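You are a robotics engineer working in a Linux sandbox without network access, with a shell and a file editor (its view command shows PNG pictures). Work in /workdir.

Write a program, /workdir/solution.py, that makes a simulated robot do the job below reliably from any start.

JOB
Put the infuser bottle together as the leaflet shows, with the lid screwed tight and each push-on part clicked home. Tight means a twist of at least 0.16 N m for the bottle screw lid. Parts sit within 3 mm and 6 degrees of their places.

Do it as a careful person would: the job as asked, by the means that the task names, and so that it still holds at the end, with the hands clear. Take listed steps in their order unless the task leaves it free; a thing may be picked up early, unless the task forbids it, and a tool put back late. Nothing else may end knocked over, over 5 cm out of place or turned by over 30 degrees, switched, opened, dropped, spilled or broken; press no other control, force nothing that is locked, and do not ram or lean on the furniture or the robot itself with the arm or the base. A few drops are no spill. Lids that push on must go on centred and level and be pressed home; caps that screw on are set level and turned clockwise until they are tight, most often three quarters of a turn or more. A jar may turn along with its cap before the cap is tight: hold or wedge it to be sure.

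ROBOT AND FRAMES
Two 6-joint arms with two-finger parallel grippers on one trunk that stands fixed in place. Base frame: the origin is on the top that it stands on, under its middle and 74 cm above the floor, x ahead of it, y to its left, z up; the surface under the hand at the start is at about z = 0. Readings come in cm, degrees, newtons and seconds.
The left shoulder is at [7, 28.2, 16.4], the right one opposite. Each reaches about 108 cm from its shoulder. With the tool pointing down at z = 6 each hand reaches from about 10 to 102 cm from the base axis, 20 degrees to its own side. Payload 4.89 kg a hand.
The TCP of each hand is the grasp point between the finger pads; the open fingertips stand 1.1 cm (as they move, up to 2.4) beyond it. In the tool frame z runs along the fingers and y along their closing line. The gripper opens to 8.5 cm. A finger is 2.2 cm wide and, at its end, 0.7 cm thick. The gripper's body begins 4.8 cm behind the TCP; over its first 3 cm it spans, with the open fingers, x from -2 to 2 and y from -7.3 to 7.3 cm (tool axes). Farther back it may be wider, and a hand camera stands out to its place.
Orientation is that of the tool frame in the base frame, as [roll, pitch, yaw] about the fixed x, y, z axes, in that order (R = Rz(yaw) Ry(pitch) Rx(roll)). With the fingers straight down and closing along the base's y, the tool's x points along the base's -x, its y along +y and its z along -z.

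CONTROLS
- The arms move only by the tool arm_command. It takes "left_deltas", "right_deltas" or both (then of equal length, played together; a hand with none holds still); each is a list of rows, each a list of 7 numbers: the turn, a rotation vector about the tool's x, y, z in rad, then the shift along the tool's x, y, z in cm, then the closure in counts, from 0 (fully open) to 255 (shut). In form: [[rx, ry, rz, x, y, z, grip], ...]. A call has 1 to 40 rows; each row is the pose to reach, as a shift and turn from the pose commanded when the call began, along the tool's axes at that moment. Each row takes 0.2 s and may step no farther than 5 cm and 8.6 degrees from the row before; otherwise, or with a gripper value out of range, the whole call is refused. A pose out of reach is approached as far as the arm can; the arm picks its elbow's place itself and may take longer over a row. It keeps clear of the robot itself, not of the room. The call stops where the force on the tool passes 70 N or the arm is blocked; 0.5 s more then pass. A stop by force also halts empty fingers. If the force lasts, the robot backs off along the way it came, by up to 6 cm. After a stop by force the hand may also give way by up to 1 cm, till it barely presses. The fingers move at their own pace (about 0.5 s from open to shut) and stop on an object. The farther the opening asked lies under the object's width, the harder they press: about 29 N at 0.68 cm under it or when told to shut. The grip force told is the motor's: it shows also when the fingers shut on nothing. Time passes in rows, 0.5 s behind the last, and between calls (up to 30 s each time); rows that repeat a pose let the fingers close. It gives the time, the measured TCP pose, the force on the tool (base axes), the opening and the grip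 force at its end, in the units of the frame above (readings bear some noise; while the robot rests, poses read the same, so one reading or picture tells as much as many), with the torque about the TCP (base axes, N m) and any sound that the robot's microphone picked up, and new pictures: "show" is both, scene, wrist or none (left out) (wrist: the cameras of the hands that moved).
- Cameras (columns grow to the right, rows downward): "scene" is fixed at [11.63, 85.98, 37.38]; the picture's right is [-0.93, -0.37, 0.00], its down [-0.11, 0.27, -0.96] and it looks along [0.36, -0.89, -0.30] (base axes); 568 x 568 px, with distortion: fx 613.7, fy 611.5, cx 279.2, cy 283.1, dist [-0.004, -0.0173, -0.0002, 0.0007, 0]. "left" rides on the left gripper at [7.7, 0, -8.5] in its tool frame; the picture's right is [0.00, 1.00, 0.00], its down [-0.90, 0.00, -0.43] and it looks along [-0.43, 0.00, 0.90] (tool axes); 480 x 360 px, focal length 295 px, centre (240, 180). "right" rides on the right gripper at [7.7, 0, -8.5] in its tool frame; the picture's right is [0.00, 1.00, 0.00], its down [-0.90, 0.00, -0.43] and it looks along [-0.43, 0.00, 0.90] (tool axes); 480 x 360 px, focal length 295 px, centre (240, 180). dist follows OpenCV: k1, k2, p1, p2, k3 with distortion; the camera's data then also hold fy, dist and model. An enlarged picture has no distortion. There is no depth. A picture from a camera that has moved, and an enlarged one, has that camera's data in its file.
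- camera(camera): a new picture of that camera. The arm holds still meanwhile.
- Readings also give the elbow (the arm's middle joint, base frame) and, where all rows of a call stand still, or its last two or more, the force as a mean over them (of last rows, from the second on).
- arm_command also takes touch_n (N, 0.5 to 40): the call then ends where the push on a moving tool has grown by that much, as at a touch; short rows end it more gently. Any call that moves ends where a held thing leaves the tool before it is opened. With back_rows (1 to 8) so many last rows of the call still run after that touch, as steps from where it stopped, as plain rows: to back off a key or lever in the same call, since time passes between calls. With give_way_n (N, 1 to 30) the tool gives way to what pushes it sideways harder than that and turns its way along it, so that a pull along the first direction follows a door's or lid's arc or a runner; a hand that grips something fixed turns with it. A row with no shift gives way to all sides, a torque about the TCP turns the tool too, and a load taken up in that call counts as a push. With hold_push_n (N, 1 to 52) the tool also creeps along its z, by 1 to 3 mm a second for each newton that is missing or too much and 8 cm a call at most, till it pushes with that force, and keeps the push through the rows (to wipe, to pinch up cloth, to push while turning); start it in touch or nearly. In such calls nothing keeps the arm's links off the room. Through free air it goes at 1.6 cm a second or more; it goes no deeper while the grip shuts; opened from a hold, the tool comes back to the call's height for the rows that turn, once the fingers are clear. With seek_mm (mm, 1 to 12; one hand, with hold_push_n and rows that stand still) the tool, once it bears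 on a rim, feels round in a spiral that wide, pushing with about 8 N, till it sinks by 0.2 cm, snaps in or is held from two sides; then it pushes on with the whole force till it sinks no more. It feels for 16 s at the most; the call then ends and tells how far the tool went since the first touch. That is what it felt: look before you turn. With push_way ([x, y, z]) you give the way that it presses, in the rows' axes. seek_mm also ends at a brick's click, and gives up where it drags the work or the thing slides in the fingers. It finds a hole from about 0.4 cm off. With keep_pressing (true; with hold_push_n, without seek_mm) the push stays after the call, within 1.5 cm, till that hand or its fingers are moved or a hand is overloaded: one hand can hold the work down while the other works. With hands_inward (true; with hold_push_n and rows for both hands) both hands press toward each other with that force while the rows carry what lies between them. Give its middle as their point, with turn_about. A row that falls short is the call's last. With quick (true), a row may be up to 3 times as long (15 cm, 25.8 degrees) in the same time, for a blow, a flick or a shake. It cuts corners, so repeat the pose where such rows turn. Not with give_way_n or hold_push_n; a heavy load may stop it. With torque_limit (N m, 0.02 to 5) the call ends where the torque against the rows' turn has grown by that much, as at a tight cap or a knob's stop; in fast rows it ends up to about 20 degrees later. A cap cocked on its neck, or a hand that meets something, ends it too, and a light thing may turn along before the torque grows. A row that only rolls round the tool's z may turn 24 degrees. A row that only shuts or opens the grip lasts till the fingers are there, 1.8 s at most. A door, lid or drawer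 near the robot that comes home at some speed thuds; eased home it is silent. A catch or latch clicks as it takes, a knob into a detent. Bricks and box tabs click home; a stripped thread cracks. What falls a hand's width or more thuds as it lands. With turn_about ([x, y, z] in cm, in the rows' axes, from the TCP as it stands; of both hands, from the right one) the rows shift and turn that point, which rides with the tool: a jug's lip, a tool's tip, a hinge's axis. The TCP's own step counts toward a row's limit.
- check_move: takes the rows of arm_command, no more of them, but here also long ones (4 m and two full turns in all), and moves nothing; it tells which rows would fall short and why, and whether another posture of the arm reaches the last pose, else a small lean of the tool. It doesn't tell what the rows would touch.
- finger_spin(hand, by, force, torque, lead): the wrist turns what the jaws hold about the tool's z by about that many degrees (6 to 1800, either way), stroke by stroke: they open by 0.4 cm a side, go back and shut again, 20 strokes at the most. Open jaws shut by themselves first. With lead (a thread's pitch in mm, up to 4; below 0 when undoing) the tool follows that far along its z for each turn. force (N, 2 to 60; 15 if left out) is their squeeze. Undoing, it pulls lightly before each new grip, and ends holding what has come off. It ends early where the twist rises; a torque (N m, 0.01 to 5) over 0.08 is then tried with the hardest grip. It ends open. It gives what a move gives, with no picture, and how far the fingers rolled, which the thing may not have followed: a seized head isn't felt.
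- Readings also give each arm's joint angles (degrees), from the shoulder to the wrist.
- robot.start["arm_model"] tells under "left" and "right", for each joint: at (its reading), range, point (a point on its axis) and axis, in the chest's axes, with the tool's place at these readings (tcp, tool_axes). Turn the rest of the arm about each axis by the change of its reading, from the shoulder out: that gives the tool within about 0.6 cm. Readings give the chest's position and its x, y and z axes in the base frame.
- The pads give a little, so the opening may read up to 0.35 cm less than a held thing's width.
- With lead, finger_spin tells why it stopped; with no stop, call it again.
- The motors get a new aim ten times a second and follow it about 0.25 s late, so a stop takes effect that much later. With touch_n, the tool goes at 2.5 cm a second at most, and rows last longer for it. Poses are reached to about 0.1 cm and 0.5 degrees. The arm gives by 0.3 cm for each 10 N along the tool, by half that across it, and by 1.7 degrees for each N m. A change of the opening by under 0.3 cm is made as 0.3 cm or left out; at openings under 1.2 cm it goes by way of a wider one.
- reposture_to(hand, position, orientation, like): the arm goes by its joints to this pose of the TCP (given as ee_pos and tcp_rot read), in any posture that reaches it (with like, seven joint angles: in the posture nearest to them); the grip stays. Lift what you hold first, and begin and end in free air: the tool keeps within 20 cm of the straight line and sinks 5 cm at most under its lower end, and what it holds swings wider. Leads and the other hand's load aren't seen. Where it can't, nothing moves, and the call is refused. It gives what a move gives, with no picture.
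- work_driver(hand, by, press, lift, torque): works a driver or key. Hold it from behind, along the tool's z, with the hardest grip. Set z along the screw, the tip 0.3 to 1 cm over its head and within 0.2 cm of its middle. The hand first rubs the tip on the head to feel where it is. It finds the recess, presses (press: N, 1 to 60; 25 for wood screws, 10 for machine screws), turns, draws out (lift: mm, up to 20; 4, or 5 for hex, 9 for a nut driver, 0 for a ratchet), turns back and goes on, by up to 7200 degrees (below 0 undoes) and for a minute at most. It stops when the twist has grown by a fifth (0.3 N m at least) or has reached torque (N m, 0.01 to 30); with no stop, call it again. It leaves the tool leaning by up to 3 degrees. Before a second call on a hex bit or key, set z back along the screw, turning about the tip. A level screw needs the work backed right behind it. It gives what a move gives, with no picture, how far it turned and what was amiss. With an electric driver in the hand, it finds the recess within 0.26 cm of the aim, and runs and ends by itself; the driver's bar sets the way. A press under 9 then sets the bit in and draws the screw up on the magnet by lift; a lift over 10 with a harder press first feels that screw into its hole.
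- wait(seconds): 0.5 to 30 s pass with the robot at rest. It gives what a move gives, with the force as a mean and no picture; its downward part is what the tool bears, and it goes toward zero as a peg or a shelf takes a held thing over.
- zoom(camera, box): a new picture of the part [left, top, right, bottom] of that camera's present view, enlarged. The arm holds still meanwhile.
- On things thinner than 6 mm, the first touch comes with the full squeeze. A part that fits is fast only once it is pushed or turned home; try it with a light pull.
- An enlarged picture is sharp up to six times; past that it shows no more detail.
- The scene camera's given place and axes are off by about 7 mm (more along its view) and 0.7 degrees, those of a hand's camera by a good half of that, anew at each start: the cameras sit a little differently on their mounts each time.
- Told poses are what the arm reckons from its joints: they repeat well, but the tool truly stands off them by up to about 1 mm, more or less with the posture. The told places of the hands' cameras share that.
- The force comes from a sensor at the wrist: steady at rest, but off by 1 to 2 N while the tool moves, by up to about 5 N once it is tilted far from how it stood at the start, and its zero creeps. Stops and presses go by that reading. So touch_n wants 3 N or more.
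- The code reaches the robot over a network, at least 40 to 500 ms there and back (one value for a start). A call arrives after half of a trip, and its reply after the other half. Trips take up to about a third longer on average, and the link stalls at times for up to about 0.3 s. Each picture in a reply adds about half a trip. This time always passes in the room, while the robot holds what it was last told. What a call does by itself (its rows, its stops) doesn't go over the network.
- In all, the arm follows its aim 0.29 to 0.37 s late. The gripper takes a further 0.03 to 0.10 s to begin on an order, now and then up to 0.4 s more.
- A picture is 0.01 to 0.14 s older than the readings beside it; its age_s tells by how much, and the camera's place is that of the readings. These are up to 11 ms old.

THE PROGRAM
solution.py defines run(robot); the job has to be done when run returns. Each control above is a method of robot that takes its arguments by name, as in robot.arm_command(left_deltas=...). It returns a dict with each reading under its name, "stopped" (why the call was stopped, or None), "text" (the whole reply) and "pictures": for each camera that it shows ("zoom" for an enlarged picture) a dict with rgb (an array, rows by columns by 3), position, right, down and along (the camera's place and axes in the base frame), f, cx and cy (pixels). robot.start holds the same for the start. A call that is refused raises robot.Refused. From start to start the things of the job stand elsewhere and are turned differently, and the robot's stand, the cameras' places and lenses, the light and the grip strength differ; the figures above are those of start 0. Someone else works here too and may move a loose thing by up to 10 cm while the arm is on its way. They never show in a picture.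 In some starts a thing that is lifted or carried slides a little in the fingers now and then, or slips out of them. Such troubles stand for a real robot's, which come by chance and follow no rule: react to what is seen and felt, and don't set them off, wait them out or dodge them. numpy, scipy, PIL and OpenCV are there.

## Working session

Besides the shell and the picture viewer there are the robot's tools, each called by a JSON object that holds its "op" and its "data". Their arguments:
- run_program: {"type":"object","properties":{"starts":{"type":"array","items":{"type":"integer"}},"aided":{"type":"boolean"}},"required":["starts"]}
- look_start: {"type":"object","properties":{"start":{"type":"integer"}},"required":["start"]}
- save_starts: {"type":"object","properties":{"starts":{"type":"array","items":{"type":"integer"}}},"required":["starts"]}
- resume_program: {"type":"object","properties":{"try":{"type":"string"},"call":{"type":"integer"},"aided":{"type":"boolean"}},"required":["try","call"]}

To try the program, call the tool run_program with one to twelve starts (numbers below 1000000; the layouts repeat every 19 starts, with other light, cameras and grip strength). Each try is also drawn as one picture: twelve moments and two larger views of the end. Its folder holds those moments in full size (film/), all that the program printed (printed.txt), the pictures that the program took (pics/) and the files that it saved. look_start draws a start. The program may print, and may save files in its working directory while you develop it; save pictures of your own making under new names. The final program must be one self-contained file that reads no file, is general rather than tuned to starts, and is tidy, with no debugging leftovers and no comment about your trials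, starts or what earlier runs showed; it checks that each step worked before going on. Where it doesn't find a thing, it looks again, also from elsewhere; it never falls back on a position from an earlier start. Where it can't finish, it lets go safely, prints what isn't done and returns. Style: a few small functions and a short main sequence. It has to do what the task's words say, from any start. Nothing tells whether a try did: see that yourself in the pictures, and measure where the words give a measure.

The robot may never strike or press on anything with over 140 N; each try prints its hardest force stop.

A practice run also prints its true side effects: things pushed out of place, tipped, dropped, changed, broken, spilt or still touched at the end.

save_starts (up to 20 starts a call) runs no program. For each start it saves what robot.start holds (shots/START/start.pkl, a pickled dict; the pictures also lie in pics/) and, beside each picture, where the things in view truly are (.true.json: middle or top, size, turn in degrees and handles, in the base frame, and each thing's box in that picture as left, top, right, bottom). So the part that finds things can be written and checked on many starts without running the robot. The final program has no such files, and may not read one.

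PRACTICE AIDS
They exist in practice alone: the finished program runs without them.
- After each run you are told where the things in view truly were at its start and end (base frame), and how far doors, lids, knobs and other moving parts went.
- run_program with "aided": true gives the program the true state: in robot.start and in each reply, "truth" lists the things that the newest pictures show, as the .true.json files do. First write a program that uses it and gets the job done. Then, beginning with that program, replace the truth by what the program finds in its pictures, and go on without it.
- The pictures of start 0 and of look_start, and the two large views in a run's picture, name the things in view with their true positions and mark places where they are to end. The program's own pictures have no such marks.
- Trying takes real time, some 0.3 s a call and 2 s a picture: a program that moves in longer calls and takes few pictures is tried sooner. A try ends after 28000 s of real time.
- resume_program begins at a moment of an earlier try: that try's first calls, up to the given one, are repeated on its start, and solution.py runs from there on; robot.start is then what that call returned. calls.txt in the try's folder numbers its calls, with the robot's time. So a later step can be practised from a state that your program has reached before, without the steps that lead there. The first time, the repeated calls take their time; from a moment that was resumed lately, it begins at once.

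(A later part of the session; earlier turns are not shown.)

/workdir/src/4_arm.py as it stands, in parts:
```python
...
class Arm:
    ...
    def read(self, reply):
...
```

View /workdir/start0/pics/000_scene.png

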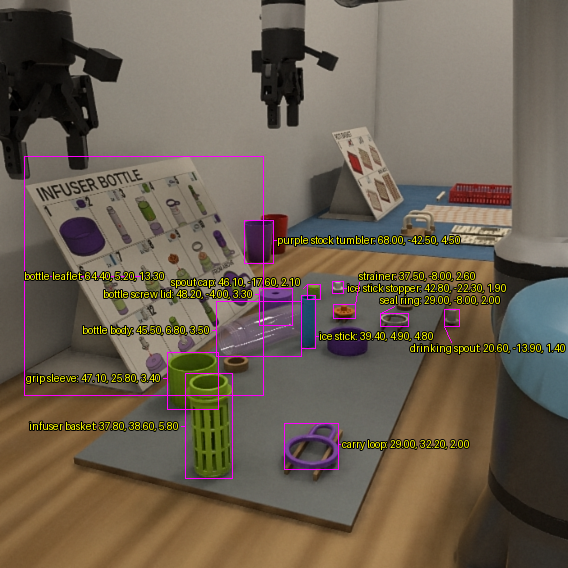

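```bash
cd /workdir && cut -c1-210 runs/030_start0/log.txt | grep -v "check:" | sed -n 14,215p
```

```text
[70 85s] = identify lid [48.28 -3.98  3.31] tilt 0.6 err [0.08 0.02 0.01] true tilt 0 -> True
[70 85s] = identify spout [ 20.64 -13.92   1.49] tilt 1.2 err [ 0.04 -0.02  0.09] true tilt 0 -> True
[70 85s] = identify cap [ 46.19 -17.62   2.06] tilt 3.3 err [ 0.09 -0.02 -0.04] true tilt 0 -> True
[70 85s] mount left [ 7.89  0.35 -7.96]
[70 85s] mount right [ 7.63 -0.36 -8.24]
[70 85s]  > approach body
[76 121s]   = identify body [45.55  6.76  3.41] tilt 89.7 err [ 0.05 -0.04 -0.09] true tilt 90 az 63 true yaw 65.0 -> True
[78 121s]   = plan_grasp body [45.55  6.76  3.41] tilt 89.7 err [ 0.05 -0.04 -0.09] true tilt 90 az 63 true yaw 65.0 -> ('left', (180, -45, 10.5))
[84 131s]   fit approach body [22, 23] score 0.27 moved [-0.01  0.01  0.08] [45.54  6.77  3.49] tilt 91.1 err [ 0.04 -0.03 -0.01] true tilt 90 az 63 true yaw 65.0
[84 131s]   fit approach body [23] score 0.27 moved [-0.  0. -0.] [45.53  6.77  3.49] tilt 91.1 err [ 0.03 -0.03 -0.01] true tilt 90 az 63 true yaw 65.0
[84 131s]   fit approach body [22, 23] score 0.27 moved [0.   0.01 0.  ] [45.54  6.78  3.49] tilt 91.3 err [ 0.04 -0.02 -0.01] true tilt 90 az 63 true yaw 65.0
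[84 131s]  > pick body
[88 139s]     l {'touch_n': 4} p [47.25 10.19  4.37] tip 2.53 w 6.33 F [0.0, 0.3, 3.1] Mz 0.1 j6 58.6  
[92 145s]     l {'grip': 4.2, 'gf': 25.2} p [47.32 10.24  4.35] tip 2.26 w 5.21 F [0.0, 0.8, 3.6] Mz 0.11 j6 58.6  
[95 149s]  > put_down body left
[98 155s]    fit check_load body [24] score 0.34 moved [0.05 0.05 0.03] [34.57 22.28 10.02] tilt 1.5 err [0.07 0.08 0.02] true tilt 1
[98 155s]    fit check_load body [24] score 0.38 moved [ 0.03 -0.01  0.02] [34.55 22.22 10.01] tilt 2.4 err [0.05 0.02 0.01] true tilt 1
[98 155s]   = check_load body [34.52 22.23  9.99] tilt 0.3 err [ 0.02  0.03 -0.01] true tilt 1 -> 
[102 162s]     l {'touch_n': 4} p [34.11 21.42 12.35] tip 10.26 w 5.21 F [0.8, -0.1, -1.2] Mz 0.09 j6 111.0 stopped in row 11 (left hand): the force on the tool changed 
[103 164s]     l {'grip': 5.1, 'gf': 2.0} p [34.1  21.42 12.34] tip 10.25 w 5.21 F [0.7, -0.2, -2.1] Mz 0.09 j6 111.0  
[104 166s]     l {'grip': 5.5, 'gf': 0.1} p [34.1  21.42 12.34] tip 10.31 w 5.49 F [0.8, -0.1, -2.2] Mz 0.09 j6 111.0  
[105 167s]     l {'grip': 6.6, 'gf': 0.1} p [34.1  21.42 12.34] tip 10.57 w 6.61 F [1.0, -0.2, -2.2] Mz 0.11 j6 111.0  
[108 171s] = mount body [34.51 22.27  8.4 ] tilt 0.0 err [ 0.01  0.07 -1.6 ] true tilt 1 -> False
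[108 171s]  > approach body
[110 171s]   = plan_grasp body [34.51 22.27  8.4 ] tilt 0.0 err [ 0.01  0.07 -1.6 ] true tilt 1 -> ('left', (345, 0, 10.5))
[116 179s]   fit approach body [25, 26] score 0.33 moved [ 0.08  0.13 -0.  ] [34.59 22.4   8.4 ] tilt 0.2 err [ 0.09 -0.   -0.  ] true tilt 0
[116 179s]   fit approach body [26] score 0.30 moved [-0.    0.01  0.  ] [34.59 22.41  8.4 ] tilt 0.1 err [ 0.09  0.01 -0.  ] true tilt 0
[116 179s]   fit approach body [25, 26] score 0.33 moved [ 0.   -0.01 -0.  ] [34.59 22.4   8.4 ] tilt 0.2 err [ 0.09 -0.   -0.  ] true tilt 0
[116 179s]   fit approach body [25, 26] score 0.32 moved [-0.01 -0.02 -0.01] [34.58 22.38  8.39] tilt 0.0 err [ 0.08 -0.02 -0.01] true tilt 0
[116 179s]  > pick body
[120 186s]     l {'touch_n': 4} p [34.51 22.4  16.51] tip 14.52 w 5.68 F [0.4, 0.3, 0.3] Mz 0.02 j6 -3.3  
[124 191s]     l {'grip': 3.43, 'gf': 25.9} p [34.57 22.36 16.56] tip 14.35 w 4.48 F [0.0, 0.3, 0.6] Mz -0.01 j6 -3.2  
[125 192s]  > carry_over body left
[134 199s]   fit locate_bottle boot [27, 28, 29] score 0.56 moved [-0.02  0.01 -0.01] [33.51  4.03  2.07] tilt 0.0 err [ 0.01  0.03 -0.03] true tilt 0
[134 199s]   fit locate_bottle boot [27, 28, 29] score 0.56 moved [ 0.   -0.   -0.01] [33.51  4.02  2.06] tilt 0.0 err [ 0.01  0.02 -0.04] true tilt 0
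[134 199s]   fit locate_bottle boot [27, 28, 29] score 0.56 moved [-0.02  0.01 -0.01] [33.51  4.03  2.07] tilt 0.0 err [ 0.01  0.03 -0.03] true tilt 0
[134 199s]   fit locate_bottle boot [27, 28, 29] score 0.56 moved [ 0.   -0.   -0.01] [33.51  4.02  2.06] tilt 0.0 err [ 0.01  0.02 -0.04] true tilt 0
[135 199s]    fit check_load body [30] score 0.44 moved [-0.02  0.01  0.  ] [33.44  4.06 12.97] tilt 0.3 err [ 0.04 -0.04 -0.03] true tilt 0
[135 199s]    fit check_load body [30] score 0.45 moved [-0.03  0.02  0.01] [33.44  4.07 12.98] tilt 0.3 err [ 0.04 -0.03 -0.02] true tilt 0
[135 199s]   = check_load body [33.46  4.05 12.97] tilt 0.2 err [ 0.06 -0.05 -0.03] true tilt 0 -> 
[138 204s]  > lower body left
[140 211s]     l {'touch_n': 4} p [33.48  4.   17.11] tip 14.90 w 4.48 F [0.1, 0.5, 1.0] Mz 0.02 j6 -7.1 stopped in row 21 (left hand): the force on the tool changed 
[141 213s]    l {'hold_push_n': 14} p [33.5   3.95 17.04] tip 14.83 w 4.48 F [-0.1, 1.2, 14.7] Mz 0.01 j6 -7.0  
[142 216s]    l {'hold_push_n': 22} p [33.54  3.96 16.95] tip 14.74 w 4.48 F [-0.1, 1.6, 22.4] Mz 0.0 j6 -7.1  snap
[143 218s]    l {'grip': 5.23, 'gf': 0.0} p [33.52  3.97 17.  ] tip 14.93 w 5.29 F [0.2, 0.4, 0.3] Mz 0.01 j6 -7.0  
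[151 224s]   fit is_seated body [31, 32] score 0.44 moved [-0.03  0.08  0.05] [33.48  4.1   8.85] tilt 0.3 err [0.08 0.   0.05] true tilt 0
[151 224s]  = is_seated body [33.48  4.1   8.85] tilt 0.3 err [0.08 0.   0.05] true tilt 0 -> True
[151 224s] = mount body [33.48  4.1   8.8 ] tilt 0.0 err [0.08 0.   0.  ] true tilt 0 -> True
[151 224s]  > approach sleeve
[153 224s]   = plan_grasp sleeve [47.12 25.84  3.47] tilt 1.4 err [0.02 0.04 0.07] true tilt 0 -> ('left', (345, 0, np.float64(2.48)))
[159 230s]   fit approach sleeve [33, 34] score 0.56 moved [ 0.    0.   -0.07] [47.12 25.84  3.4 ] tilt 0.6 err [0.02 0.04 0.  ] true tilt 0
[159 230s]   fit approach sleeve [34] score 0.63 moved [ 0.01  0.01 -0.  ] [47.13 25.85  3.4 ] tilt 0.6 err [0.03 0.05 0.  ] true tilt 0
[159 230s]   fit approach sleeve [33, 34] score 0.56 moved [-0.01 -0.01 -0.  ] [47.12 25.84  3.4 ] tilt 0.6 err [ 0.02  0.04 -0.  ] true tilt 0
[159 230s]   fit approach sleeve [33, 34] score 0.51 moved [ 0.    0.   -0.03] [47.13 25.84  3.37] tilt 0.0 err [ 0.03  0.04 -0.03] true tilt 0
[159 230s]  > pick sleeve
[161 233s]     l {'touch_n': 4} p [47.83 28.4   7.03] tip 4.59 w 1.76 F [0.2, 0.4, 0.1] Mz 0.03 j6 -14.8  
[165 239s]     l {'grip': 0.0, 'gf': 26.9} p [47.85 28.52  7.1 ] tip 4.66 w 0.53 F [0.2, 0.1, 0.5] Mz 0.0 j6 -14.8  
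[168 243s]  > carry_over sleeve left
[177 250s]   fit locate_bottle body [35, 36, 37] score 0.37 moved [-0.04  0.01  0.  ] [33.44  4.12  8.8 ] tilt 0.0 err [0.04 0.02 0.  ] true tilt 0
[177 250s]   fit locate_bottle body [35, 36, 37] score 0.37 moved [-0.  0.  0.] [33.44  4.12  8.8 ] tilt 0.0 err [0.04 0.02 0.  ] true tilt 0
[177 250s]   fit locate_bottle body [35, 36, 37] score 0.37 moved [-0.04  0.02  0.  ] [33.44  4.12  8.8 ] tilt 0.0 err [0.04 0.02 0.  ] true tilt 0
[177 250s]   fit locate_bottle body [35, 36, 37] score 0.37 moved [0. 0. 0.] [33.44  4.12  8.8 ] tilt 0.0 err [0.04 0.02 0.  ] true tilt 0
[178 250s]    fit check_load sleeve [38] score 0.50 moved [ 0.07 -0.01 -0.05] [33.56  4.07 20.96] tilt 0.9 err [ 0.06 -0.03 -0.04] true tilt 1
[178 250s]    fit check_load sleeve [38] score 0.51 moved [ 0.07 -0.02 -0.05] [33.56  4.06 20.95] tilt 1.1 err [ 0.06 -0.04 -0.05] true tilt 1
[178 250s]   = check_load sleeve [33.49  4.08 21.  ] tilt 0.3 err [-0.01 -0.02  0.  ] true tilt 1 -> 
[181 254s]  > lower sleeve left
[185 265s]     l {'touch_n': 4} p [35.41  6.1  18.74] tip 16.30 w 0.53 F [-0.2, 0.6, 3.1] Mz 0.02 j6 -10.5  
[186 267s]    l {'grip': 1.37, 'gf': 0.1} p [35.45  6.11 18.77] tip 16.32 w 1.4 F [0.8, 1.3, 3.9] Mz 0.01 j6 -10.6  
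[195 274s]   fit is_seated sleeve [39, 40] score 0.35 moved [ 0.07 -0.05 -0.01] [33.5   4.07  5.77] tilt 0.8 err [ 0.   -0.03 -0.03] true tilt 0
[195 274s]  = is_seated sleeve [33.5   4.07  5.77] tilt 0.8 err [ 0.   -0.03 -0.03] true tilt 0 -> True
[195 274s] = mount sleeve [33.5   4.07  5.78] tilt 0.0 err [ 0.   -0.03 -0.02] true tilt 0 -> True
[195 274s]  > approach carry loop
[199 278s]   = plan_grasp carry loop [28.97 33.76  1.81] tilt 0.5 err [-0.03  0.06 -0.09] true tilt 0 yaw -90.0 true -90.0 -> ('right', (150, 0, 0.45))
[205 288s]   fit approach carry loop [41, 42] score 0.51 moved [ 0.08 -0.1   0.1 ] [29.06 33.66  1.91] tilt 0.3 err [ 0.06 -0.04  0.01] true tilt 0 yaw -90.0 true -90.0
[205 288s]   fit approach carry loop [42] score 0.51 moved [ 0. -0.  0.] [29.06 33.65  1.91] tilt 0.3 err [ 0.06 -0.05  0.01] true tilt 0 yaw -90.0 true -90.0
[205 288s]   fit approach carry loop [41, 42] score 0.52 moved [-0.  0. -0.] [29.06 33.66  1.91] tilt 0.3 err [ 0.06 -0.04  0.01] true tilt 0 yaw -90.0 true -90.0
[205 288s]   fit approach carry loop [41, 42] score 0.51 moved [ 0.  0. -0.] [29.06 33.66  1.91] tilt 0.0 err [ 0.06 -0.04  0.01] true tilt 0 yaw -90.0 true -90.0
[205 288s]  > pick carry loop
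[209 294s]     r {'touch_n': 4} p [29.01 33.66  3.66] tip 1.94 w 6.8 F [0.7, -0.4, 0.3] Mz 0.02 j6 3.4  
[212 298s]     r {'grip': 4.6, 'gf': 24.2} p [29.05 33.63  3.68] tip 1.66 w 5.57 F [0.8, -0.1, 0.5] Mz 0.0 j6 3.3  
[215 302s]  > carry_over carry loop right
[224 309s]   fit locate_bottle body [43, 44, 45] score 0.29 moved [-0.   -0.1   0.01] [33.44  4.02  8.81] tilt 0.0 err [ 0.04 -0.08  0.01] true tilt 0
[224 309s]   fit locate_bottle body [43, 44, 45] score 0.28 moved [-0.   -0.    0.01] [33.44  4.02  8.82] tilt 0.0 err [ 0.04 -0.08  0.02] true tilt 0
[224 309s]   fit locate_bottle body [43, 44, 45] score 0.17 moved [ 0.22 -0.27 -0.01] [33.66  3.85  8.79] tilt 0.0 err [ 0.26 -0.25 -0.01] true tilt 0
[224 309s]   fit locate_bottle body [43, 44, 45] score 0.17 moved [-0.    0.   -0.01] [33.66  3.85  8.79] tilt 0.0 err [ 0.26 -0.25 -0.01] true tilt 0
[225 309s]    fit check_load carry loop [46] score 0.46 moved [ 0.03 -0.01  0.  ] [33.42  4.11 18.84] tilt 0.5 err [ 0.02  0.01 -0.06] true tilt 0 yaw -90.0 true -90.0
[225 309s]    fit check_load carry loop [46] score 0.46 moved [ 0.04  0.01 -0.03] [33.42  4.12 18.81] tilt 1.0 err [ 0.02  0.02 -0.09] true tilt 0 yaw -90.0 true -90.0
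[225 309s]   = check_load carry loop [33.39  4.12 18.84] tilt 0.0 err [-0.01  0.02 -0.06] true tilt 0 yaw -90.0 true -90.0 -> 
[225 309s]   handle -89.5 true -90.0
[227 312s]  > lower carry loop right
[229 320s]     r {'touch_n': 4} p [33.4   4.03 16.09] tip 14.07 w 5.57 F [0.8, -0.6, 1.3] Mz 0.02 j6 -14.7 stopped in row 24 (right hand): the force on the tool change 
[230 321s]    r {'grip': 6.4, 'gf': 0.0} p [33.4   4.03 16.09] tip 14.28 w 6.44 F [0.7, -0.6, 0.8] Mz 0.01 j6 -14.7  
[238 327s]   fit is_seated carry loop [47, 48] score 0.36 moved [-0.01 -0.01  0.05] [33.43  4.   14.35] tilt 0.7 err [ 0.03 -0.1   0.05] true tilt 0 yaw -90.0 true -90.0
[239 327s]   handle -90.5 true -90.0
[239 327s]  = is_seated carry loop [33.43  4.   14.35] tilt 0.7 err [ 0.03 -0.1   0.05] true tilt 0 yaw -90.5 true -90.0 -> True
[239 327s] = mount carry loop [33.43  4.   14.3 ] tilt 0.0 err [ 0.03 -0.1   0.  ] true tilt 0 yaw -90.5 true -90.0 -> True
[239 327s]  > approach basket
[243 332s]   = plan_grasp basket [37.78 38.67  5.75] tilt 0.1 err [-0.02  0.07 -0.05] true tilt 0 -> ('left', (15, 0, 5.3))
[249 336s]   fit approach basket [50, 51] score 0.62 moved [ 0.02 -0.02  0.03] [37.8  38.65  5.77] tilt 0.3 err [-0.    0.05 -0.03] true tilt 0
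[249 336s]   fit approach basket [51] score 0.59 moved [ 0.    0.01 -0.  ] [37.8  38.65  5.77] tilt 0.3 err [ 0.    0.05 -0.03] true tilt 0
[249 336s]   fit approach basket [50, 51] score 0.62 moved [-0.01 -0.01  0.  ] [37.8  38.65  5.77] tilt 0.3 err [-0.    0.05 -0.03] true tilt 0
[249 336s]   fit approach basket [50, 51] score 0.60 moved [ 0.01 -0.02  0.  ] [37.81 38.63  5.77] tilt 0.0 err [ 0.01  0.03 -0.03] true tilt 0
[249 336s]  > pick basket
[253 342s]     l {'touch_n': 4} p [37.8  38.62 12.11] tip 9.95 w 4.79 F [0.3, -0.2, 0.3] Mz 0.03 j6 -3.5  
[255 345s]     l {'grip': 2.63, 'gf': 27.5} p [37.79 38.62 12.13] tip 9.81 w 3.64 F [-0.1, 0.0, 0.7] Mz 0.02 j6 -3.9  
[257 348s]  > carry_over basket left
[266 356s]   fit locate_bottle carry loop [52, 53, 54] score 0.47 moved [-0.02  0.08  0.06] [33.41  4.09 14.36] tilt 0.0 err [ 0.01 -0.01  0.06] true tilt 0 yaw -90.5 true -90.0
[266 356s]   fit locate_bottle carry loop [52, 53, 54] score 0.53 moved [ 0.   -0.    0.07] [33.41  4.08 14.42] tilt 0.0 err [ 0.01 -0.02  0.12] true tilt 0 yaw -90.5 true -90.0
[266 356s]   fit locate_bottle carry loop [52, 53, 54] score 0.46 moved [-0.02  0.09  0.05] [33.41  4.09 14.35] tilt 0.0 err [ 0.01 -0.01  0.05] true tilt 0 yaw -90.5 true -90.0
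[266 356s]   fit locate_bottle carry loop [52, 53, 54] score 0.53 moved [ 0.   -0.    0.07] [33.41  4.08 14.42] tilt 0.0 err [ 0.01 -0.02  0.12] true tilt 0 yaw -90.5 true -90.0
[267 356s]    fit check_load basket [55] score 0.49 moved [ 0.01  0.04 -0.01] [33.45  4.09 23.39] tilt 0.2 err [ 0.05 -0.01 -0.01] true tilt 0
[267 356s]    fit check_load basket [55] score 0.49 moved [ 0.04 -0.01 -0.09] [33.47  4.04 23.31] tilt 0.5 err [ 0.07 -0.06 -0.09] true tilt 0
[267 356s]   = check_load basket [33.43  4.05 23.4 ] tilt 0.0 err [ 0.03 -0.05  0.  ] true tilt 0 -> 
[270 361s]  > lower basket left
[274 373s]     l {'touch_n': 4} p [33.35  4.08 22.6 ] tip 20.28 w 3.64 F [0.0, 0.0, -0.3] Mz 0.03 j6 -7.7  
[275 380s]     l {'touch_n': 4} p [33.42  4.03 19.01] tip 16.69 w 3.64 F [-0.1, 0.2, 0.9] Mz 0.02 j6 -7.7 stopped in row 25 (left hand): the force on the tool changed 
[276 381s]    l {'grip': 4.43, 'gf': 0.0} p [33.42  4.03 19.01] tip 16.80 w 4.45 F [0.0, 0.1, 0.3] Mz 0.01 j6 -7.7  
[283 386s]   fit is_seated basket [56, 57] score 0.54 moved [-0.02 -0.05 -0.01] [33.39  4.04 12.64] tilt 0.1 err [-0.01  0.04 -0.06] true tilt 0
[283 386s]  = is_seated basket [33.39  4.04 12.64] tilt 0.1 err [-0.01  0.04 -0.06] true tilt 0 -> True
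[283 386s] = mount basket [33.39  4.04 12.65] tilt 0.0 err [-0.01  0.04 -0.05] true tilt 0 -> True
[283 386s]  > approach ice stick
[285 386s]   = plan_grasp ice stick [39.46  4.92  4.77] tilt 0.7 err [ 0.06  0.02 -0.03] true tilt 0 -> ('left', (330, 0, 5))
[291 390s]   fit approach ice stick [58, 59] score 0.62 moved [ 0.15 -0.12 -0.13] [39.62  4.81  4.64] tilt 3.3 err [ 0.22 -0.09 -0.16] true tilt 0
[291 390s]   fit approach ice stick [59] score 0.49 moved [-0.    0.01 -0.  ] [39.61  4.81  4.64] tilt 3.2 err [ 0.21 -0.09 -0.16] true tilt 0
[291 390s]   fit approach ice stick [58, 59] score 0.62 moved [ 0.02 -0.01  0.  ] [39.63  4.8   4.64] tilt 3.4 err [ 0.23 -0.1  -0.16] true tilt 0
[291 390s]   fit approach ice stick [58, 59] score 0.54 moved [-0.2   0.12  0.01] [39.43  4.92  4.65] tilt 0.0 err [ 0.03  0.02 -0.15] true tilt 0
[291 390s]  > pick ice stick
[295 396s]     l {'touch_n': 4} p [39.46  4.95 10.38] tip 8.04 w 3.44 F [0.0, -0.3, 0.1] Mz 0.0 j6 2.4  
[297 399s]     l {'grip': 2.5, 'gf': 0.0} p [39.44  4.94 10.37] tip 7.96 w 2.55 F [0.1, -0.2, -0.1] Mz 0.01 j6 2.7  
[298 400s]     l {'grip': 1.73, 'gf': 16.2} p [39.44  4.94 10.37] tip 7.94 w 2.21 F [0.2, 0.0, 0.3] Mz 0.01 j6 2.7  
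[299 402s]  > carry_over ice stick left
[308 408s]   fit locate_bottle basket [60, 61, 62] score 0.46 moved [-0.02  0.01  0.  ] [33.37  4.05 12.65] tilt 0.0 err [-0.03  0.05 -0.05] true tilt 0
[308 408s]   fit locate_bottle basket [60, 61, 62] score 0.46 moved [ 0. -0.  0.] [33.38  4.05 12.65] tilt 0.0 err [-0.02  0.05 -0.05] true tilt 0
[308 408s]   fit locate_bottle basket [60, 61, 62] score 0.46 moved [-0.02  0.01  0.  ] [33.37  4.05 12.65] tilt 0.0 err [-0.03  0.05 -0.05] true tilt 0
[308 408s]   fit locate_bottle basket [60, 61, 62] score 0.46 moved [ 0.  0. -0.] [33.37  4.05 12.65] tilt 0.0 err [-0.03  0.05 -0.05] true tilt 0
[309 408s]    fit check_load ice stick [63] score 0.48 moved [ 0.   -0.01  0.04] [33.4   4.04 23.57] tilt 0.0 err [-0.   -0.06 -0.03] true tilt 0
[309 408s]    fit check_load ice stick [63] score 0.50 moved [ 0.05 -0.04 -0.05] [33.44  4.   23.48] tilt 0.4 err [ 0.04 -0.1  -0.12] true tilt 0
[309 408s]   = check_load ice stick [33.39  4.05 23.53] tilt 0.1 err [-0.01 -0.05 -0.07] true tilt 0 -> 
[310 410s]  > lower ice stick left
[312 420s]     l {'touch_n': 4} p [33.36  4.01 22.08] tip 19.65 w 2.21 F [0.1, -0.2, -0.3] Mz 0.01 j6 8.0  
[313 424s]     l {'touch_n': 4} p [33.32  4.1  20.05] tip 17.62 w 2.21 F [0.0, -0.3, -0.5] Mz 0.01 j6 7.9  
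[314 426s]    l {'grip': 2.1, 'gf': 0.0} p [33.32  4.1  20.05] tip 17.62 w 2.13 F [0.2, 0.0, -0.1] Mz 0.01 j6 7.9  
[315 427s]    l {'grip': 2.4, 'gf': 0.0} p [33.32  4.11 20.04] tip 17.62 w 2.41 F [0.0, -0.1, 0.0] Mz 0.02 j6 7.9  
[324 434s]   fit is_seated ice stick [64, 65] score 0.54 moved [ 0.07 -0.12 -0.05] [33.45  3.93 11.99] tilt 2.8 err [ 0.15 -0.17 -0.11] true tilt 0
[324 434s]  = is_seated ice stick [33.45  3.93 11.99] tilt 2.8 err [ 0.15 -0.17 -0.11] true tilt 0 -> True
[324 434s] = mount ice stick [33.45  3.93 12.04] tilt 0.0 err [ 0.15 -0.17 -0.06] true tilt 0 -> True
[324 434s]  > approach stopper
[328 438s]   = plan_grasp stopper [ 42.82 -22.33   1.95] tilt 0.5 err [ 0.02 -0.03  0.05] true tilt 0 -> ('right', (30, 0, 0.68))
[334 444s]   fit approach stopper [66, 67] score 0.69 moved [-0.05 -0.03 -0.07] [ 42.77 -22.36   1.88] tilt 0.3 err [-0.03 -0.06 -0.02] true tilt 0
[334 444s]   fit approach stopper [67] score 0.67 moved [-0. -0.  0.] [ 42.77 -22.36   1.88] tilt 0.3 err [-0.03 -0.06 -0.02] true tilt 0
[334 444s]   fit approach stopper [66, 67] score 0.68 moved [ 0.  0. -0.] [ 42.77 -22.36   1.88] tilt 0.3 err [-0.03 -0.06 -0.02] true tilt 0
[334 444s]   fit approach stopper [66, 67] score 0.69 moved [ 0.  0. -0.] [ 42.77 -22.36   1.88] tilt 0.0 err [-0.03 -0.06 -0.02] true tilt 0
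[334 444s]  > pick stopper
[338 449s]     r {'touch_n': 4} p [ 42.73 -22.4    4.74] tip 2.32 w 2.41 F [0.7, -0.6, 0.6] Mz 0.01 j6 -20.6  
[342 454s]     r {'grip': 1.5, 'gf': 0.0} p [ 42.83 -22.34   4.72] tip 2.27 w 1.51 F [0.5, -0.3, 0.6] Mz -0.01 j6 -21.0  
[343 456s]     r {'grip': 0.83, 'gf': 12.6} p [ 42.83 -22.34   4.73] tip 2.28 w 1.2 F [0.7, -0.4, 0.4] Mz -0.01 j6 -21.0  
[346 460s]  > carry_over stopper right
[355 467s]   fit locate_bottle ice stick [68, 69, 70] score 0.37 moved [-0.12  0.08 -0.03] [33.33  4.01 12.01] tilt 0.0 err [ 0.03 -0.09 -0.09] true tilt 0
[355 467s]   fit locate_bottle ice stick [68, 69, 70] score 0.37 moved [ 0.    0.   -0.01] [33.33  4.01 12.  ] tilt 0.0 err [ 0.03 -0.09 -0.1 ] true tilt 0
[355 467s]   fit locate_bottle ice stick [68, 69, 70] score 0.36 moved [-0.12  0.08 -0.03] [33.33  4.01 12.01] tilt 0.0 err [ 0.03 -0.09 -0.09] true tilt 0
[355 467s]   fit locate_bottle ice stick [68, 69, 70] score 0.37 moved [ 0.    0.   -0.01] [33.33  4.01 12.  ] tilt 0.0 err [ 0.03 -0.09 -0.1 ] true tilt 0
[356 467s]    fit check_load stopper [71] score 0.61 moved [ 0.02  0.   -0.03] [33.49  3.97 20.62] tilt 0.3 err [ 0.09 -0.13 -0.08] true tilt 2
[356 467s]    fit check_load stopper [71] score 0.63 moved [ 0.03  0.02 -0.07] [33.5   3.99 20.58] tilt 0.9 err [ 0.1  -0.11 -0.12] true tilt 2
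[356 467s]   = check_load stopper [33.46  3.96 20.65] tilt 0.1 err [ 0.06 -0.14 -0.05] true tilt 2 -> 
[359 472s]  > lower stopper right
[363 480s]     r {'touch_n': 4} p [33.41  4.04 19.85] tip 17.40 w 1.2 F [0.2, -0.6, 0.8] Mz 0.01 j6 -15.8  
[364 481s]    r {'grip': 1.7, 'gf': 0.2} p [33.4   4.04 19.9 ] tip 17.46 w 1.71 F [0.4, -0.4, 2.1] Mz 0.01 j6 -15.7  
[364 481s]  > press stopper right
[368 487s]     r {'grip': 0.0, 'gf': 22.5} p [33.45  4.04 21.27] tip 18.85 w 0.0 F [0.7, -0.7, -0.3] Mz 0.0 j6 -16.1  
[372 494s]     r {'touch_n': 4} p [33.4   4.03 19.85] tip 17.43 w 0.0 F [0.5, -0.3, 1.9] Mz 0.01 j6 -15.7 stopped in row 15 (right hand): the force on the tool change 
[373 496s]     r {'hold_push_n': 14} p [33.38  4.03 19.76] tip 17.34 w 0.0 F [0.1, -0.3, 14.2] Mz 0.0 j6 -15.7  
[374 499s]     r {'hold_push_n': 22} p [33.46  4.11 19.63] tip 17.21 w 0.0 F [-0.1, -0.5, 20.9] Mz 0.0 j6 -15.7  snap
[382 505s]   fit is_seated stopper [72, 73] score 0.52 moved [0.03 0.06 0.05] [33.36  4.07 16.4 ] tilt 0.1 err [ 0.06 -0.03  0.  ] true tilt 0
[382 505s]  = is_seated stopper [33.36  4.07 16.4 ] tilt 0.1 err [ 0.06 -0.03  0.  ] true tilt 0 -> True
[382 505s] = mount stopper [33.36  4.07 16.36] tilt 0.0 err [ 0.06 -0.03 -0.04] true tilt 0 -> True
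[382 505s]  > approach strainer
[384 505s]   = plan_grasp strainer [37.54 -8.01  2.48] tilt 0.5 err [ 0.04 -0.01 -0.12] true tilt 0 -> ('right', (30, 0, 0.66))
[390 510s]   fit approach strainer [74, 75] score 0.55 moved [-0.06 -0.04  0.1 ] [37.48 -8.05  2.59] tilt 0.2 err [-0.02 -0.05 -0.01] true tilt 0
[390 510s]   fit approach strainer [75] score 0.42 moved [ 0.01 -0.    0.  ] [37.49 -8.06  2.59] tilt 0.2 err [-0.01 -0.06 -0.01] true tilt 0
[390 510s]   fit approach strainer [74, 75] score 0.55 moved [-0.01  0.    0.  ] [37.48 -8.05  2.59] tilt 0.2 err [-0.02 -0.05 -0.01] true tilt 0
[390 510s]   fit approach strainer [74, 75] score 0.55 moved [-0.  0. -0.] [37.48 -8.05  2.58] tilt 0.0 err [-0.02 -0.05 -0.02] true tilt 0
[390 510s]  > pick strainer
[394 516s]     r {'touch_n': 4} p [37.53 -8.1   5.25] tip 2.82 w 2.21 F [0.6, -0.1, 0.7] Mz 0.02 j6 0.3  
[398 521s]     r {'grip': 0.0, 'gf': 28.8} p [37.5  -8.08  5.24] tip 2.79 w 1.01 F [0.6, 0.1, 0.9] Mz 0.0 j6 0.8  
[401 525s]  > carry_over strainer right
[410 531s]   fit locate_bottle basket [76, 77, 78] score 0.45 moved [ 0.14 -0.16  0.01] [33.39  3.97 12.66] tilt 0.0 err [-0.01 -0.13 -0.04] true tilt 0
[410 531s]   fit locate_bottle basket [76, 77, 78] score 0.45 moved [ 0.   -0.    0.01] [33.4   3.97 12.67] tilt 0.0 err [-0.   -0.13 -0.03] true tilt 0
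[410 531s]   fit locate_bottle basket [76, 77, 78] score 0.44 moved [ 0.14 -0.16  0.01] [33.4   3.97 12.66] tilt 0.0 err [-0.   -0.13 -0.04] true tilt 0
[410 531s]   fit locate_bottle basket [76, 77, 78] score 0.44 moved [ 0.   -0.    0.01] [33.4   3.97 12.67] tilt 0.0 err [-0.   -0.13 -0.03] true tilt 0
[411 531s]    fit check_load strainer [79] score 0.39 moved [ 0.04 -0.03 -0.02] [33.34  4.13 20.56] tilt 0.4 err [ 0.04 -0.07 -0.04] true tilt 1
[411 531s]    fit check_load strainer [79] score 0.37 moved [ 0.18  0.12 -0.25] [33.47  4.29 20.33] tilt 0.3 err [ 0.17  0.09 -0.27] true tilt 1
[411 531s]   = check_load strainer [33.3   4.16 20.57] tilt 0.5 err [-0.   -0.04 -0.03] true tilt 1 -> 
[414 536s]  > lower strainer right
[418 543s]     r {'touch_n': 4} p [33.47  3.95 20.71] tip 18.26 w 1.01 F [0.7, 0.3, 1.6] Mz 0.02 j6 0.1 stopped in row 12 (right hand): the force on the tool change 
[419 545s]    r {'hold_push_n': 14} p [33.43  4.02 20.65] tip 18.20 w 1.01 F [0.9, -0.4, 12.1] Mz 0.02 j6 0.2  
[420 548s]    r {'hold_push_n': 22} p [33.51  4.   20.45] tip 18.00 w 1.01 F [0.5, -0.3, 19.4] Mz 0.01 j6 0.1  snap
[421 550s]    r {'grip': 1.8, 'gf': 0.0} p [33.48  3.99 20.48] tip 18.04 w 1.76 F [1.0, -0.1, 0.1] Mz 0.01 j6 0.1  
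[430 557s]   fit is_seated strainer [80, 81] score 0.63 moved [0.09 0.04 0.02] [33.48  4.01 17.88] tilt 0.1 err [-0.02 -0.09 -0.02] true tilt 0
[430 557s]  = is_seated strainer [33.48  4.01 17.88] tilt 0.1 err [-0.02 -0.09 -0.02] true tilt 0 -> True
[430 557s] = mount strainer [33.48  4.01 17.86] tilt 0.0 err [-0.02 -0.09 -0.04] true tilt 0 -> True
[430 557s]  > approach seal ring
[432 557s]   = plan_grasp seal ring [29.   -8.01  2.12] tilt 0.6 err [-0.   -0.01  0.12] true tilt 0 -> ('right', (60, 0, np.float64(0.235)))
```

```bash
cd /workdir && cut -c1-180 runs/030_start0/log.txt | grep -v "check:" | grep -v "fit approach\|fit check_load" | sed -n '/approach seal ring/,$p' | head -95; cat shots/0/*.true.json shots/0/pics/*scene*.true.json 2>/dev/null | python -c "
import sys,json
s=sys.stdin.read()
print(s[:1500])"
```

```text
[430 557s]  > approach seal ring
[432 557s]   = plan_grasp seal ring [29.   -8.01  2.12] tilt 0.6 err [-0.   -0.01  0.12] true tilt 0 -> ('right', (60, 0, np.float64(0.235)))
[438 563s]  > pick seal ring
[442 568s]     r {'touch_n': 4} p [29.07 -8.05  4.36] tip 1.91 w 1.2 F [0.8, -0.3, 0.6] Mz 0.01 j6 -23.2  
[446 574s]     r {'grip': 1.97, 'gf': 0.2} p [29.04 -8.05  4.34] tip 1.90 w 1.96 F [0.5, -0.3, 0.7] Mz 0.02 j6 -22.9  
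[449 578s]  > carry_over seal ring right
[458 585s]   fit locate_bottle strainer [84, 85, 86] score 0.44 moved [ 0.01 -0.01  0.04] [33.49  4.01 17.89] tilt 0.0 err [-0.01 -0.09 -0.01] true tilt 0
[458 585s]   fit locate_bottle strainer [84, 85, 86] score 0.45 moved [-0.   -0.01  0.02] [33.49  4.   17.91] tilt 0.0 err [-0.01 -0.1   0.01] true tilt 0
[458 585s]   fit locate_bottle strainer [84, 85, 86] score 0.43 moved [ 0.01 -0.    0.03] [33.49  4.01 17.89] tilt 0.0 err [-0.01 -0.09 -0.01] true tilt 0
[458 585s]   fit locate_bottle strainer [84, 85, 86] score 0.44 moved [-0.   -0.01  0.02] [33.49  4.   17.9 ] tilt 0.0 err [-0.01 -0.1   0.  ] true tilt 0
[459 585s]   = check_load seal ring [33.45  3.98 21.14] tilt 0.1 err [-0.05 -0.02 -0.16] true tilt 1 -> 
[460 587s]  > lower seal ring right
[463 593s]     r {'touch_n': 4} p [33.49  4.04 20.19] tip 17.75 w 1.99 F [0.5, -0.5, 3.2] Mz 0.02 j6 -30.1  
[464 595s]    r {'grip': 1.3, 'gf': 0.0} p [33.5   4.05 20.21] tip 17.76 w 1.29 F [0.8, -0.4, 3.5] Mz 0.02 j6 -30.1  
[473 602s]   fit is_seated seal ring [88, 89] score 0.60 moved [-0.02  0.01  0.02] [33.47  4.01 16.86] tilt 0.9 err [-0.03 -0.09 -0.04] true tilt 0
[473 602s]  = is_seated seal ring [33.47  4.01 16.86] tilt 0.9 err [-0.03 -0.09 -0.04] true tilt 0 -> True
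[473 602s] = mount seal ring [33.47  4.01 16.83] tilt 0.0 err [-0.03 -0.09 -0.07] true tilt 0 -> True
[473 602s]  > approach lid
[475 602s]   = plan_grasp lid [48.28 -3.98  3.31] tilt 0.6 err [0.08 0.02 0.01] true tilt 0 -> ('right', (30, 0, np.float64(2.345)))
[481 608s]  > pick lid
[483 612s]     r {'touch_n': 4} p [48.22 -4.04  5.15] tip 3.41 w 6.72 F [0.8, -0.1, 0.3] Mz 0.02 j6 -1.4  
[485 615s]     r {'grip': 4.57, 'gf': 26.0} p [48.22 -4.05  5.15] tip 3.12 w 5.49 F [0.6, -0.3, 0.8] Mz 0.02 j6 -1.9  
[490 623s]  > hold_bottle left
[493 633s]     l {'touch_n': 4} p [33.44  4.03 10.42] tip 9.29 w 8.51 F [1.8, -1.0, 2.5] Mz -0.12 j6 8.2  
[494 635s]     l {'grip': 6.5, 'gf': 0.0} p [33.44  4.03 10.42] tip 8.63 w 6.52 F [1.6, -1.0, 2.8] Mz -0.11 j6 8.2  
[495 637s]     l {'grip': 5.8, 'gf': 0.1} p [33.44  4.03 10.42] tip 8.46 w 5.85 F [1.9, -0.8, 2.8] Mz -0.12 j6 8.2  
[496 638s]     l {'grip': 5.3, 'gf': 0.1} p [33.44  4.03 10.41] tip 8.34 w 5.32 F [1.7, -1.3, 2.6] Mz -0.15 j6 8.2  
[497 640s]     l {'grip': 4.0, 'gf': 28.0} p [33.45  4.03 10.42] tip 8.32 w 5.12 F [1.8, -0.9, 3.3] Mz -0.12 j6 8.1  
[497 640s]  > carry_over lid right
[506 651s]   fit locate_bottle strainer [92, 93, 94] score 0.32 moved [-0.09  0.09 -0.01] [33.4   4.09 17.85] tilt 0.0 err [-0.1   0.09 -0.05] true tilt 0
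[506 651s]   fit locate_bottle strainer [92, 93, 94] score 0.34 moved [-0.    0.01 -0.01] [33.4   4.1  17.84] tilt 0.0 err [-0.1   0.1  -0.06] true tilt 0
[506 651s]   fit locate_bottle strainer [92, 93, 94] score 0.32 moved [-0.08  0.1  -0.01] [33.41  4.1  17.84] tilt 0.0 err [-0.09  0.1  -0.06] true tilt 0
[506 651s]   fit locate_bottle strainer [92, 93, 94] score 0.33 moved [-0.01 -0.01 -0.01] [33.4   4.1  17.83] tilt 0.0 err [-0.1   0.1  -0.07] true tilt 0
[507 651s]   = check_load lid [33.56  3.98 23.26] tilt 0.2 err [ 0.06 -0.02 -0.04] true tilt 0 -> 
[509 655s]  > lower lid right
[511 662s]     r {'touch_n': 4} p [33.4   4.19 21.33] tip 19.30 w 5.49 F [0.7, 0.3, 1.8] Mz 0.01 j6 -150.2 stopped in row 22 (right hand): the force on the tool change 
[516 669s]     r {'touch_n': 4} p [33.43  4.14 21.34] tip 19.31 w 5.49 F [0.8, 0.4, 1.3] Mz 0.01 j6 -150.3 stopped in row 10 (right hand): the force on the tool change 
[519 674s]     r {'touch_n': 4} p [33.4   4.24 21.38] tip 19.35 w 5.49 F [1.0, 0.4, 0.6] Mz 0.01 j6 -150.2 stopped in row 10 (right hand): the force on the tool change 
[524 682s]     r {'touch_n': 4} p [33.27  4.11 21.34] tip 19.31 w 5.49 F [0.8, -0.2, 1.6] Mz 0.01 j6 -150.2 stopped in row 10 (right hand): the force on the tool change 
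[531 692s]     r {'touch_n': 4} p [33.48  4.08 21.27] tip 19.24 w 5.49 F [1.0, -0.3, 1.6] Mz 0.01 j6 -150.4 stopped in row 10 (right hand): the force on the tool change 
[538 702s]     r {'touch_n': 4} p [33.52  4.16 21.35] tip 19.32 w 5.49 F [1.0, 0.0, 1.5] Mz 0.0 j6 -150.3 stopped in row 9 (right hand): the force on the tool changed 
[545 711s]     r {'touch_n': 4} p [33.41  4.28 21.37] tip 19.34 w 5.49 F [0.4, 0.2, 1.2] Mz 0.0 j6 -150.2 stopped in row 10 (right hand): the force on the tool change 
[550 719s]     r {'touch_n': 4} p [33.23  4.19 21.35] tip 19.32 w 5.49 F [0.5, -0.2, 1.6] Mz 0.01 j6 -150.1 stopped in row 10 (right hand): the force on the tool change 
[555 726s]     r {'touch_n': 4} p [33.25  4.   21.37] tip 19.34 w 5.49 F [0.5, 0.2, 1.3] Mz 0.0 j6 -150.3 stopped in row 10 (right hand): the force on the tool change 
[560 734s]     r {'touch_n': 4} p [33.43  3.97 21.25] tip 19.22 w 5.49 F [1.3, 0.2, 1.0] Mz 0.0 j6 -150.4 stopped in row 10 (right hand): the force on the tool change 
[567 745s]     r {'touch_n': 4} p [33.52  4.04 19.87] tip 17.84 w 5.49 F [0.0, 0.5, 3.1] Mz 0.0 j6 -150.5  
[567 745s]  > screw_tight lid right
[568 747s]     r {'hold_push_n': 6} p [33.52  4.06 19.86] tip 17.83 w 5.49 F [0.0, 0.1, 5.3] Mz -0.01 j6 -150.5  
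[569 751s]     r {'hold_push_n': 6, 'torque_limit': 0.15} p [33.54  4.08 19.72] tip 17.69 w 5.49 F [-0.2, -0.5, 5.2] Mz 0.04 j6 -30.8  
[570 755s]     r {'hold_push_n': 6, 'torque_limit': 0.15} p [33.48  4.01 19.57] tip 17.54 w 5.49 F [-1.4, 0.1, 8.3] Mz 0.02 j6 89.2  
[571 758s]     r {'hold_push_n': 6, 'torque_limit': 0.15} p [33.52  4.07 19.49] tip 17.46 w 5.49 F [0.1, 1.1, 4.4] Mz 0.04 j6 168.2  
[572 760s]     r {'grip': 6.6, 'gf': 0.0} p [33.52  4.06 19.5 ] tip 17.74 w 6.64 F [1.1, 0.0, 0.4] Mz 0.01 j6 168.2  
[575 772s]     r {'grip': 4.57, 'gf': 24.2} p [33.44  4.04 19.55] tip 17.53 w 5.57 F [0.9, 0.1, 1.1] Mz -0.01 j6 -164.7  
[576 773s]     r {'hold_push_n': 6} p [33.45  4.06 19.55] tip 17.53 w 5.57 F [0.5, -0.6, 5.0] Mz -0.01 j6 -164.7  
[577 777s]     r {'hold_push_n': 6, 'torque_limit': 0.15} p [33.6   4.17 19.41] tip 17.39 w 5.57 F [-2.1, -1.5, 5.6] Mz 0.04 j6 -45.4  
[578 781s]     r {'hold_push_n': 6, 'torque_limit': 0.15} p [33.57  3.96 19.28] tip 17.26 w 5.57 F [-0.9, 1.4, 6.2] Mz 0.06 j6 74.6  
[579 784s]     r {'hold_push_n': 6, 'torque_limit': 0.15} p [33.48  4.01 19.16] tip 17.14 w 5.57 F [0.5, 0.2, 5.3] Mz 0.03 j6 168.2  
[580 786s]     r {'grip': 6.6, 'gf': 0.0} p [33.47  4.01 19.17] tip 17.38 w 6.55 F [0.6, 0.2, 0.3] Mz 0.0 j6 168.3  
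[583 798s]     r {'grip': 4.57, 'gf': 26.4} p [33.48  4.06 19.24] tip 17.23 w 5.6 F [0.6, 1.1, 1.5] Mz -0.01 j6 -165.0  
[584 800s]     r {'hold_push_n': 6} p [33.48  4.08 19.23] tip 17.22 w 5.6 F [0.1, 0.2, 5.2] Mz -0.01 j6 -165.0  
[585 802s]     r {'hold_push_n': 6, 'torque_limit': 0.15} p [33.51  4.09 19.2 ] tip 17.19 w 5.6 F [0.1, 0.0, 1.0] Mz -0.2 j6 -110.9 stopped in row 9 (right hand): the torque grew b
[586 804s]     r {'hold_push_n': 6} p [33.5   4.12 19.19] tip 17.18 w 5.6 F [0.1, -1.1, 5.2] Mz 0.22 j6 -108.3  
[587 805s]     r {'hold_push_n': 6} p [33.5   4.13 19.18] tip 17.17 w 5.6 F [0.5, -1.4, 5.5] Mz 0.27 j6 -104.4  
[588 806s]     r {'hold_push_n': 6} p [33.5   4.13 19.18] tip 17.17 w 5.6 F [0.0, -1.2, 5.5] Mz 0.3 j6 -100.4  
[589 808s]    r {'grip': 6.37, 'gf': 0.1} p [33.5   4.12 19.19] tip 17.37 w 6.41 F [0.6, -0.5, 0.3] Mz 0.0 j6 -100.6  
[597 814s]   fit is_seated lid [96, 97] score 0.54 moved [ 0.18 -0.05 -0.04] [33.59  4.05 17.11] tilt 1.4 err [ 0.09 -0.05 -0.09] true tilt 0
[597 814s]  = is_seated lid [33.59  4.05 17.11] tilt 1.4 err [ 0.09 -0.05 -0.09] true tilt 0 -> True
[598 817s]    l {'grip': 5.0, 'gf': 1.8} p [33.46  4.04 10.41] tip 8.31 w 5.12 F [1.6, -1.1, 3.3] Mz -0.14 j6 8.1  
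[599 818s]    l {'grip': 5.6, 'gf': 0.1} p [33.46  4.04 10.4 ] tip 8.39 w 5.6 F [1.7, -1.2, 2.9] Mz -0.13 j6 8.1  
[600 820s]    l {'grip': 8.5, 'gf': 0.1} p [33.46  4.04 10.4 ] tip 9.26 w 8.48 F [1.5, -1.1, 3.1] Mz -0.11 j6 8.1  
[601 822s] = mount lid [33.59  4.05 17.14] tilt 0.0 err [ 0.09 -0.05 -0.05] true tilt 0 -> True
[601 822s]  > approach spout
[605 827s]   = plan_grasp spout [ 20.64 -13.92   1.49] tilt 1.2 err [ 0.04 -0.02  0.09] true tilt 0 -> ('right', (30, 0, 2.3))
[611 835s]  > pick spout
[613 839s]     r {'touch_n': 4} p [ 20.56 -13.97   3.94] tip 1.53 w 2.55 F [1.0, -0.1, 0.6] Mz 0.0 j6 7.1  
[615 841s]     r {'grip': 0.4, 'gf': 27.5} p [ 20.56 -13.97   3.95] tip 1.50 w 1.37 F [0.8, 0.0, 0.9] Mz 0.01 j6 7.1  
[616 843s]  > carry_over spout right
[625 850s]   fit locate_bottle lid [100, 101, 102] score 0.42 moved [-0.09  0.01 -0.05] [33.5   4.06 17.09] tilt 0.0 err [ 0.   -0.04 -0.11] true tilt 0
[625 850s]   fit locate_bottle lid [100, 101, 102] score 0.43 moved [-0.    0.   -0.02] [33.5   4.07 17.08] tilt 0.0 err [ 0.   -0.03 -0.12] true tilt 0
[625 850s]   fit locate_bottle lid [100, 101, 102] score 0.42 moved [-0.09  0.01 -0.05] [33.5   4.06 17.09] tilt 0.0 err [ 0.   -0.04 -0.11] true tilt 0
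[625 850s]   fit locate_bottle lid [100, 101, 102] score 0.43 moved [-0.    0.   -0.02] [33.5   4.07 17.08] tilt 0.0 err [ 0.   -0.03 -0.12] true tilt 0
[626 850s]   = check_load spout [33.58  4.05 23.  ] tilt 0.1 err [-0.02 -0.05  0.1 ] true tilt 1 -> 
[627 852s]  > lower spout right
[631 859s]     r {'touch_n': 4} p [33.52  4.09 22.99] tip 20.54 w 1.32 F [0.8, 0.4, 1.6] Mz 0.03 j6 14.4 stopped in row 12 (right hand): the force on the tool change 
[632 862s]    r {'hold_push_n': 14} p [33.58  4.15 22.94] tip 20.49 w 1.32 F [0.1, -0.5, 13.8] Mz 0.03 j6 14.4  
[633 864s]    r {'hold_push_n': 22} p [33.52  4.14 22.69] tip 20.24 w 1.32 F [0.6, -0.2, 21.6] Mz 0.04 j6 14.5  snap
[634 866s]    r {'grip': 2.2, 'gf': 0.1} p [33.5   4.11 22.72] tip 20.29 w 2.24 F [0.4, 0.7, 0.7] Mz 0.01 j6 14.5  
[643 874s]   fit is_seated spout [104, 105] score 0.57 moved [0.04 0.04 0.1 ] [33.54  4.1  20.35] tilt 0.1 err [ 0.04 -0.1   0.05] true tilt 0
[643 874s]  = is_seated spout [33.54  4.1  20.35] tilt 0.1 err [ 0.04 -0.1   0.05] true tilt 0 -> True
[643 874s] = mount spout [33.54  4.1  20.24] tilt 0.0 err [ 0.04 -0.1  -0.06] true tilt 0 -> True
[643 874s]  > approach cap
[645 874s]   = plan_grasp cap [ 46.19 -17.62   2.06] tilt 3.3 err [ 0.09 -0.02 -0.04] true tilt 0 -> ('right', (0, 0, np.float64(1.14)))
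[651 880s]  > pick cap
[655 886s]     r {'touch_n': 4} p [ 46.   -17.6    4.73] tip 2.39 w 3.47 F [0.9, -0.1, 0.3] Mz 0.01 j6 15.0  
[659 891s]     r {'grip': 1.3, 'gf': 25.5} p [ 46.02 -17.66   4.65] tip 2.23 w 2.27 F [0.8, 0.0, 0.7] Mz 0.01 j6 15.0  
{"time_s": 0.0, "things": [{"name": "grip sleeve", "centre": [47.1, 25.8, 3.4], "size": [6.0, 6.0, 5.0], "yaw": -168.0, "tilt": 0, "foot_top_z": [0.9, 5.9], "box": [167, 352, 218, 409]}, {"name": "carry loop", "centre": [29.0, 32.2, 2.0], "size": [8.6, 5.6, 0.8], "yaw": -90.0, "tilt": 0, "foot_top_z": [1.6, 2.4], "box": [284, 423, 338, 469]}, {"name": "infuser basket", "centre": [37.8, 38.6, 5.8], "size": [4.4, 4.4, 9.7], "yaw": -131.0, "tilt": 0, "foot_top_z": [0.9, 10.6], "box": [185, 373, 232, 478]}, {"name": "ice stick", "centre": [39.4, 4.9, 4.8], "size": [2.2, 2.2, 7.7], "yaw": 3.0, "tilt": 0, "foot_top_z": [0.9, 8.6], "box": [301, 295, 315, 348]}, {"name": "seal ring", "centre": [29.0, -8.0, 2.0], "size": [4.4, 4.4, 0.5], "yaw": -90.0, "tilt": 0, "foot_top_z": [1.7, 2.2], "box": [380, 313, 408, 326]}, {"name": "bottle body", "centre": [45.5, 6.8, 3.5], "size": [5.2, 5.2, 15.0], "yaw": 65.0, "tilt": 90, "foot_top_z": [0.9, 6.1], "box": [216, 301, 301, 356]}, {"name": "ice stick stopper", "centre": [42.8, -22.3, 1.9], "size": [2.2, 2.2, 2.0], "yaw": -136.0, "tilt": 0, "foot_top_z": [0.9, 2.9], "box": [332, 281, 343, 293]}, {"name": "strainer", "centre": [37.5, -8.0, 2.6], "size": [3.7, 3.7, 1.7], "yaw": -90.0, "tilt": 0, "foot_top_z": [1.7, 3.4], "box": [333, 304, 355, 318]}, {"name": "bottle screw lid", "centre": [48.2, -4.0, 3.3], "size": [5.6, 5.6, 4.7], "yaw": -3.0, "tilt": 0, "foot_top_z": [0.9, 5.6], "box": [259, 288, 292, 325]}, {"name": "drinking spout", "centre"
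```

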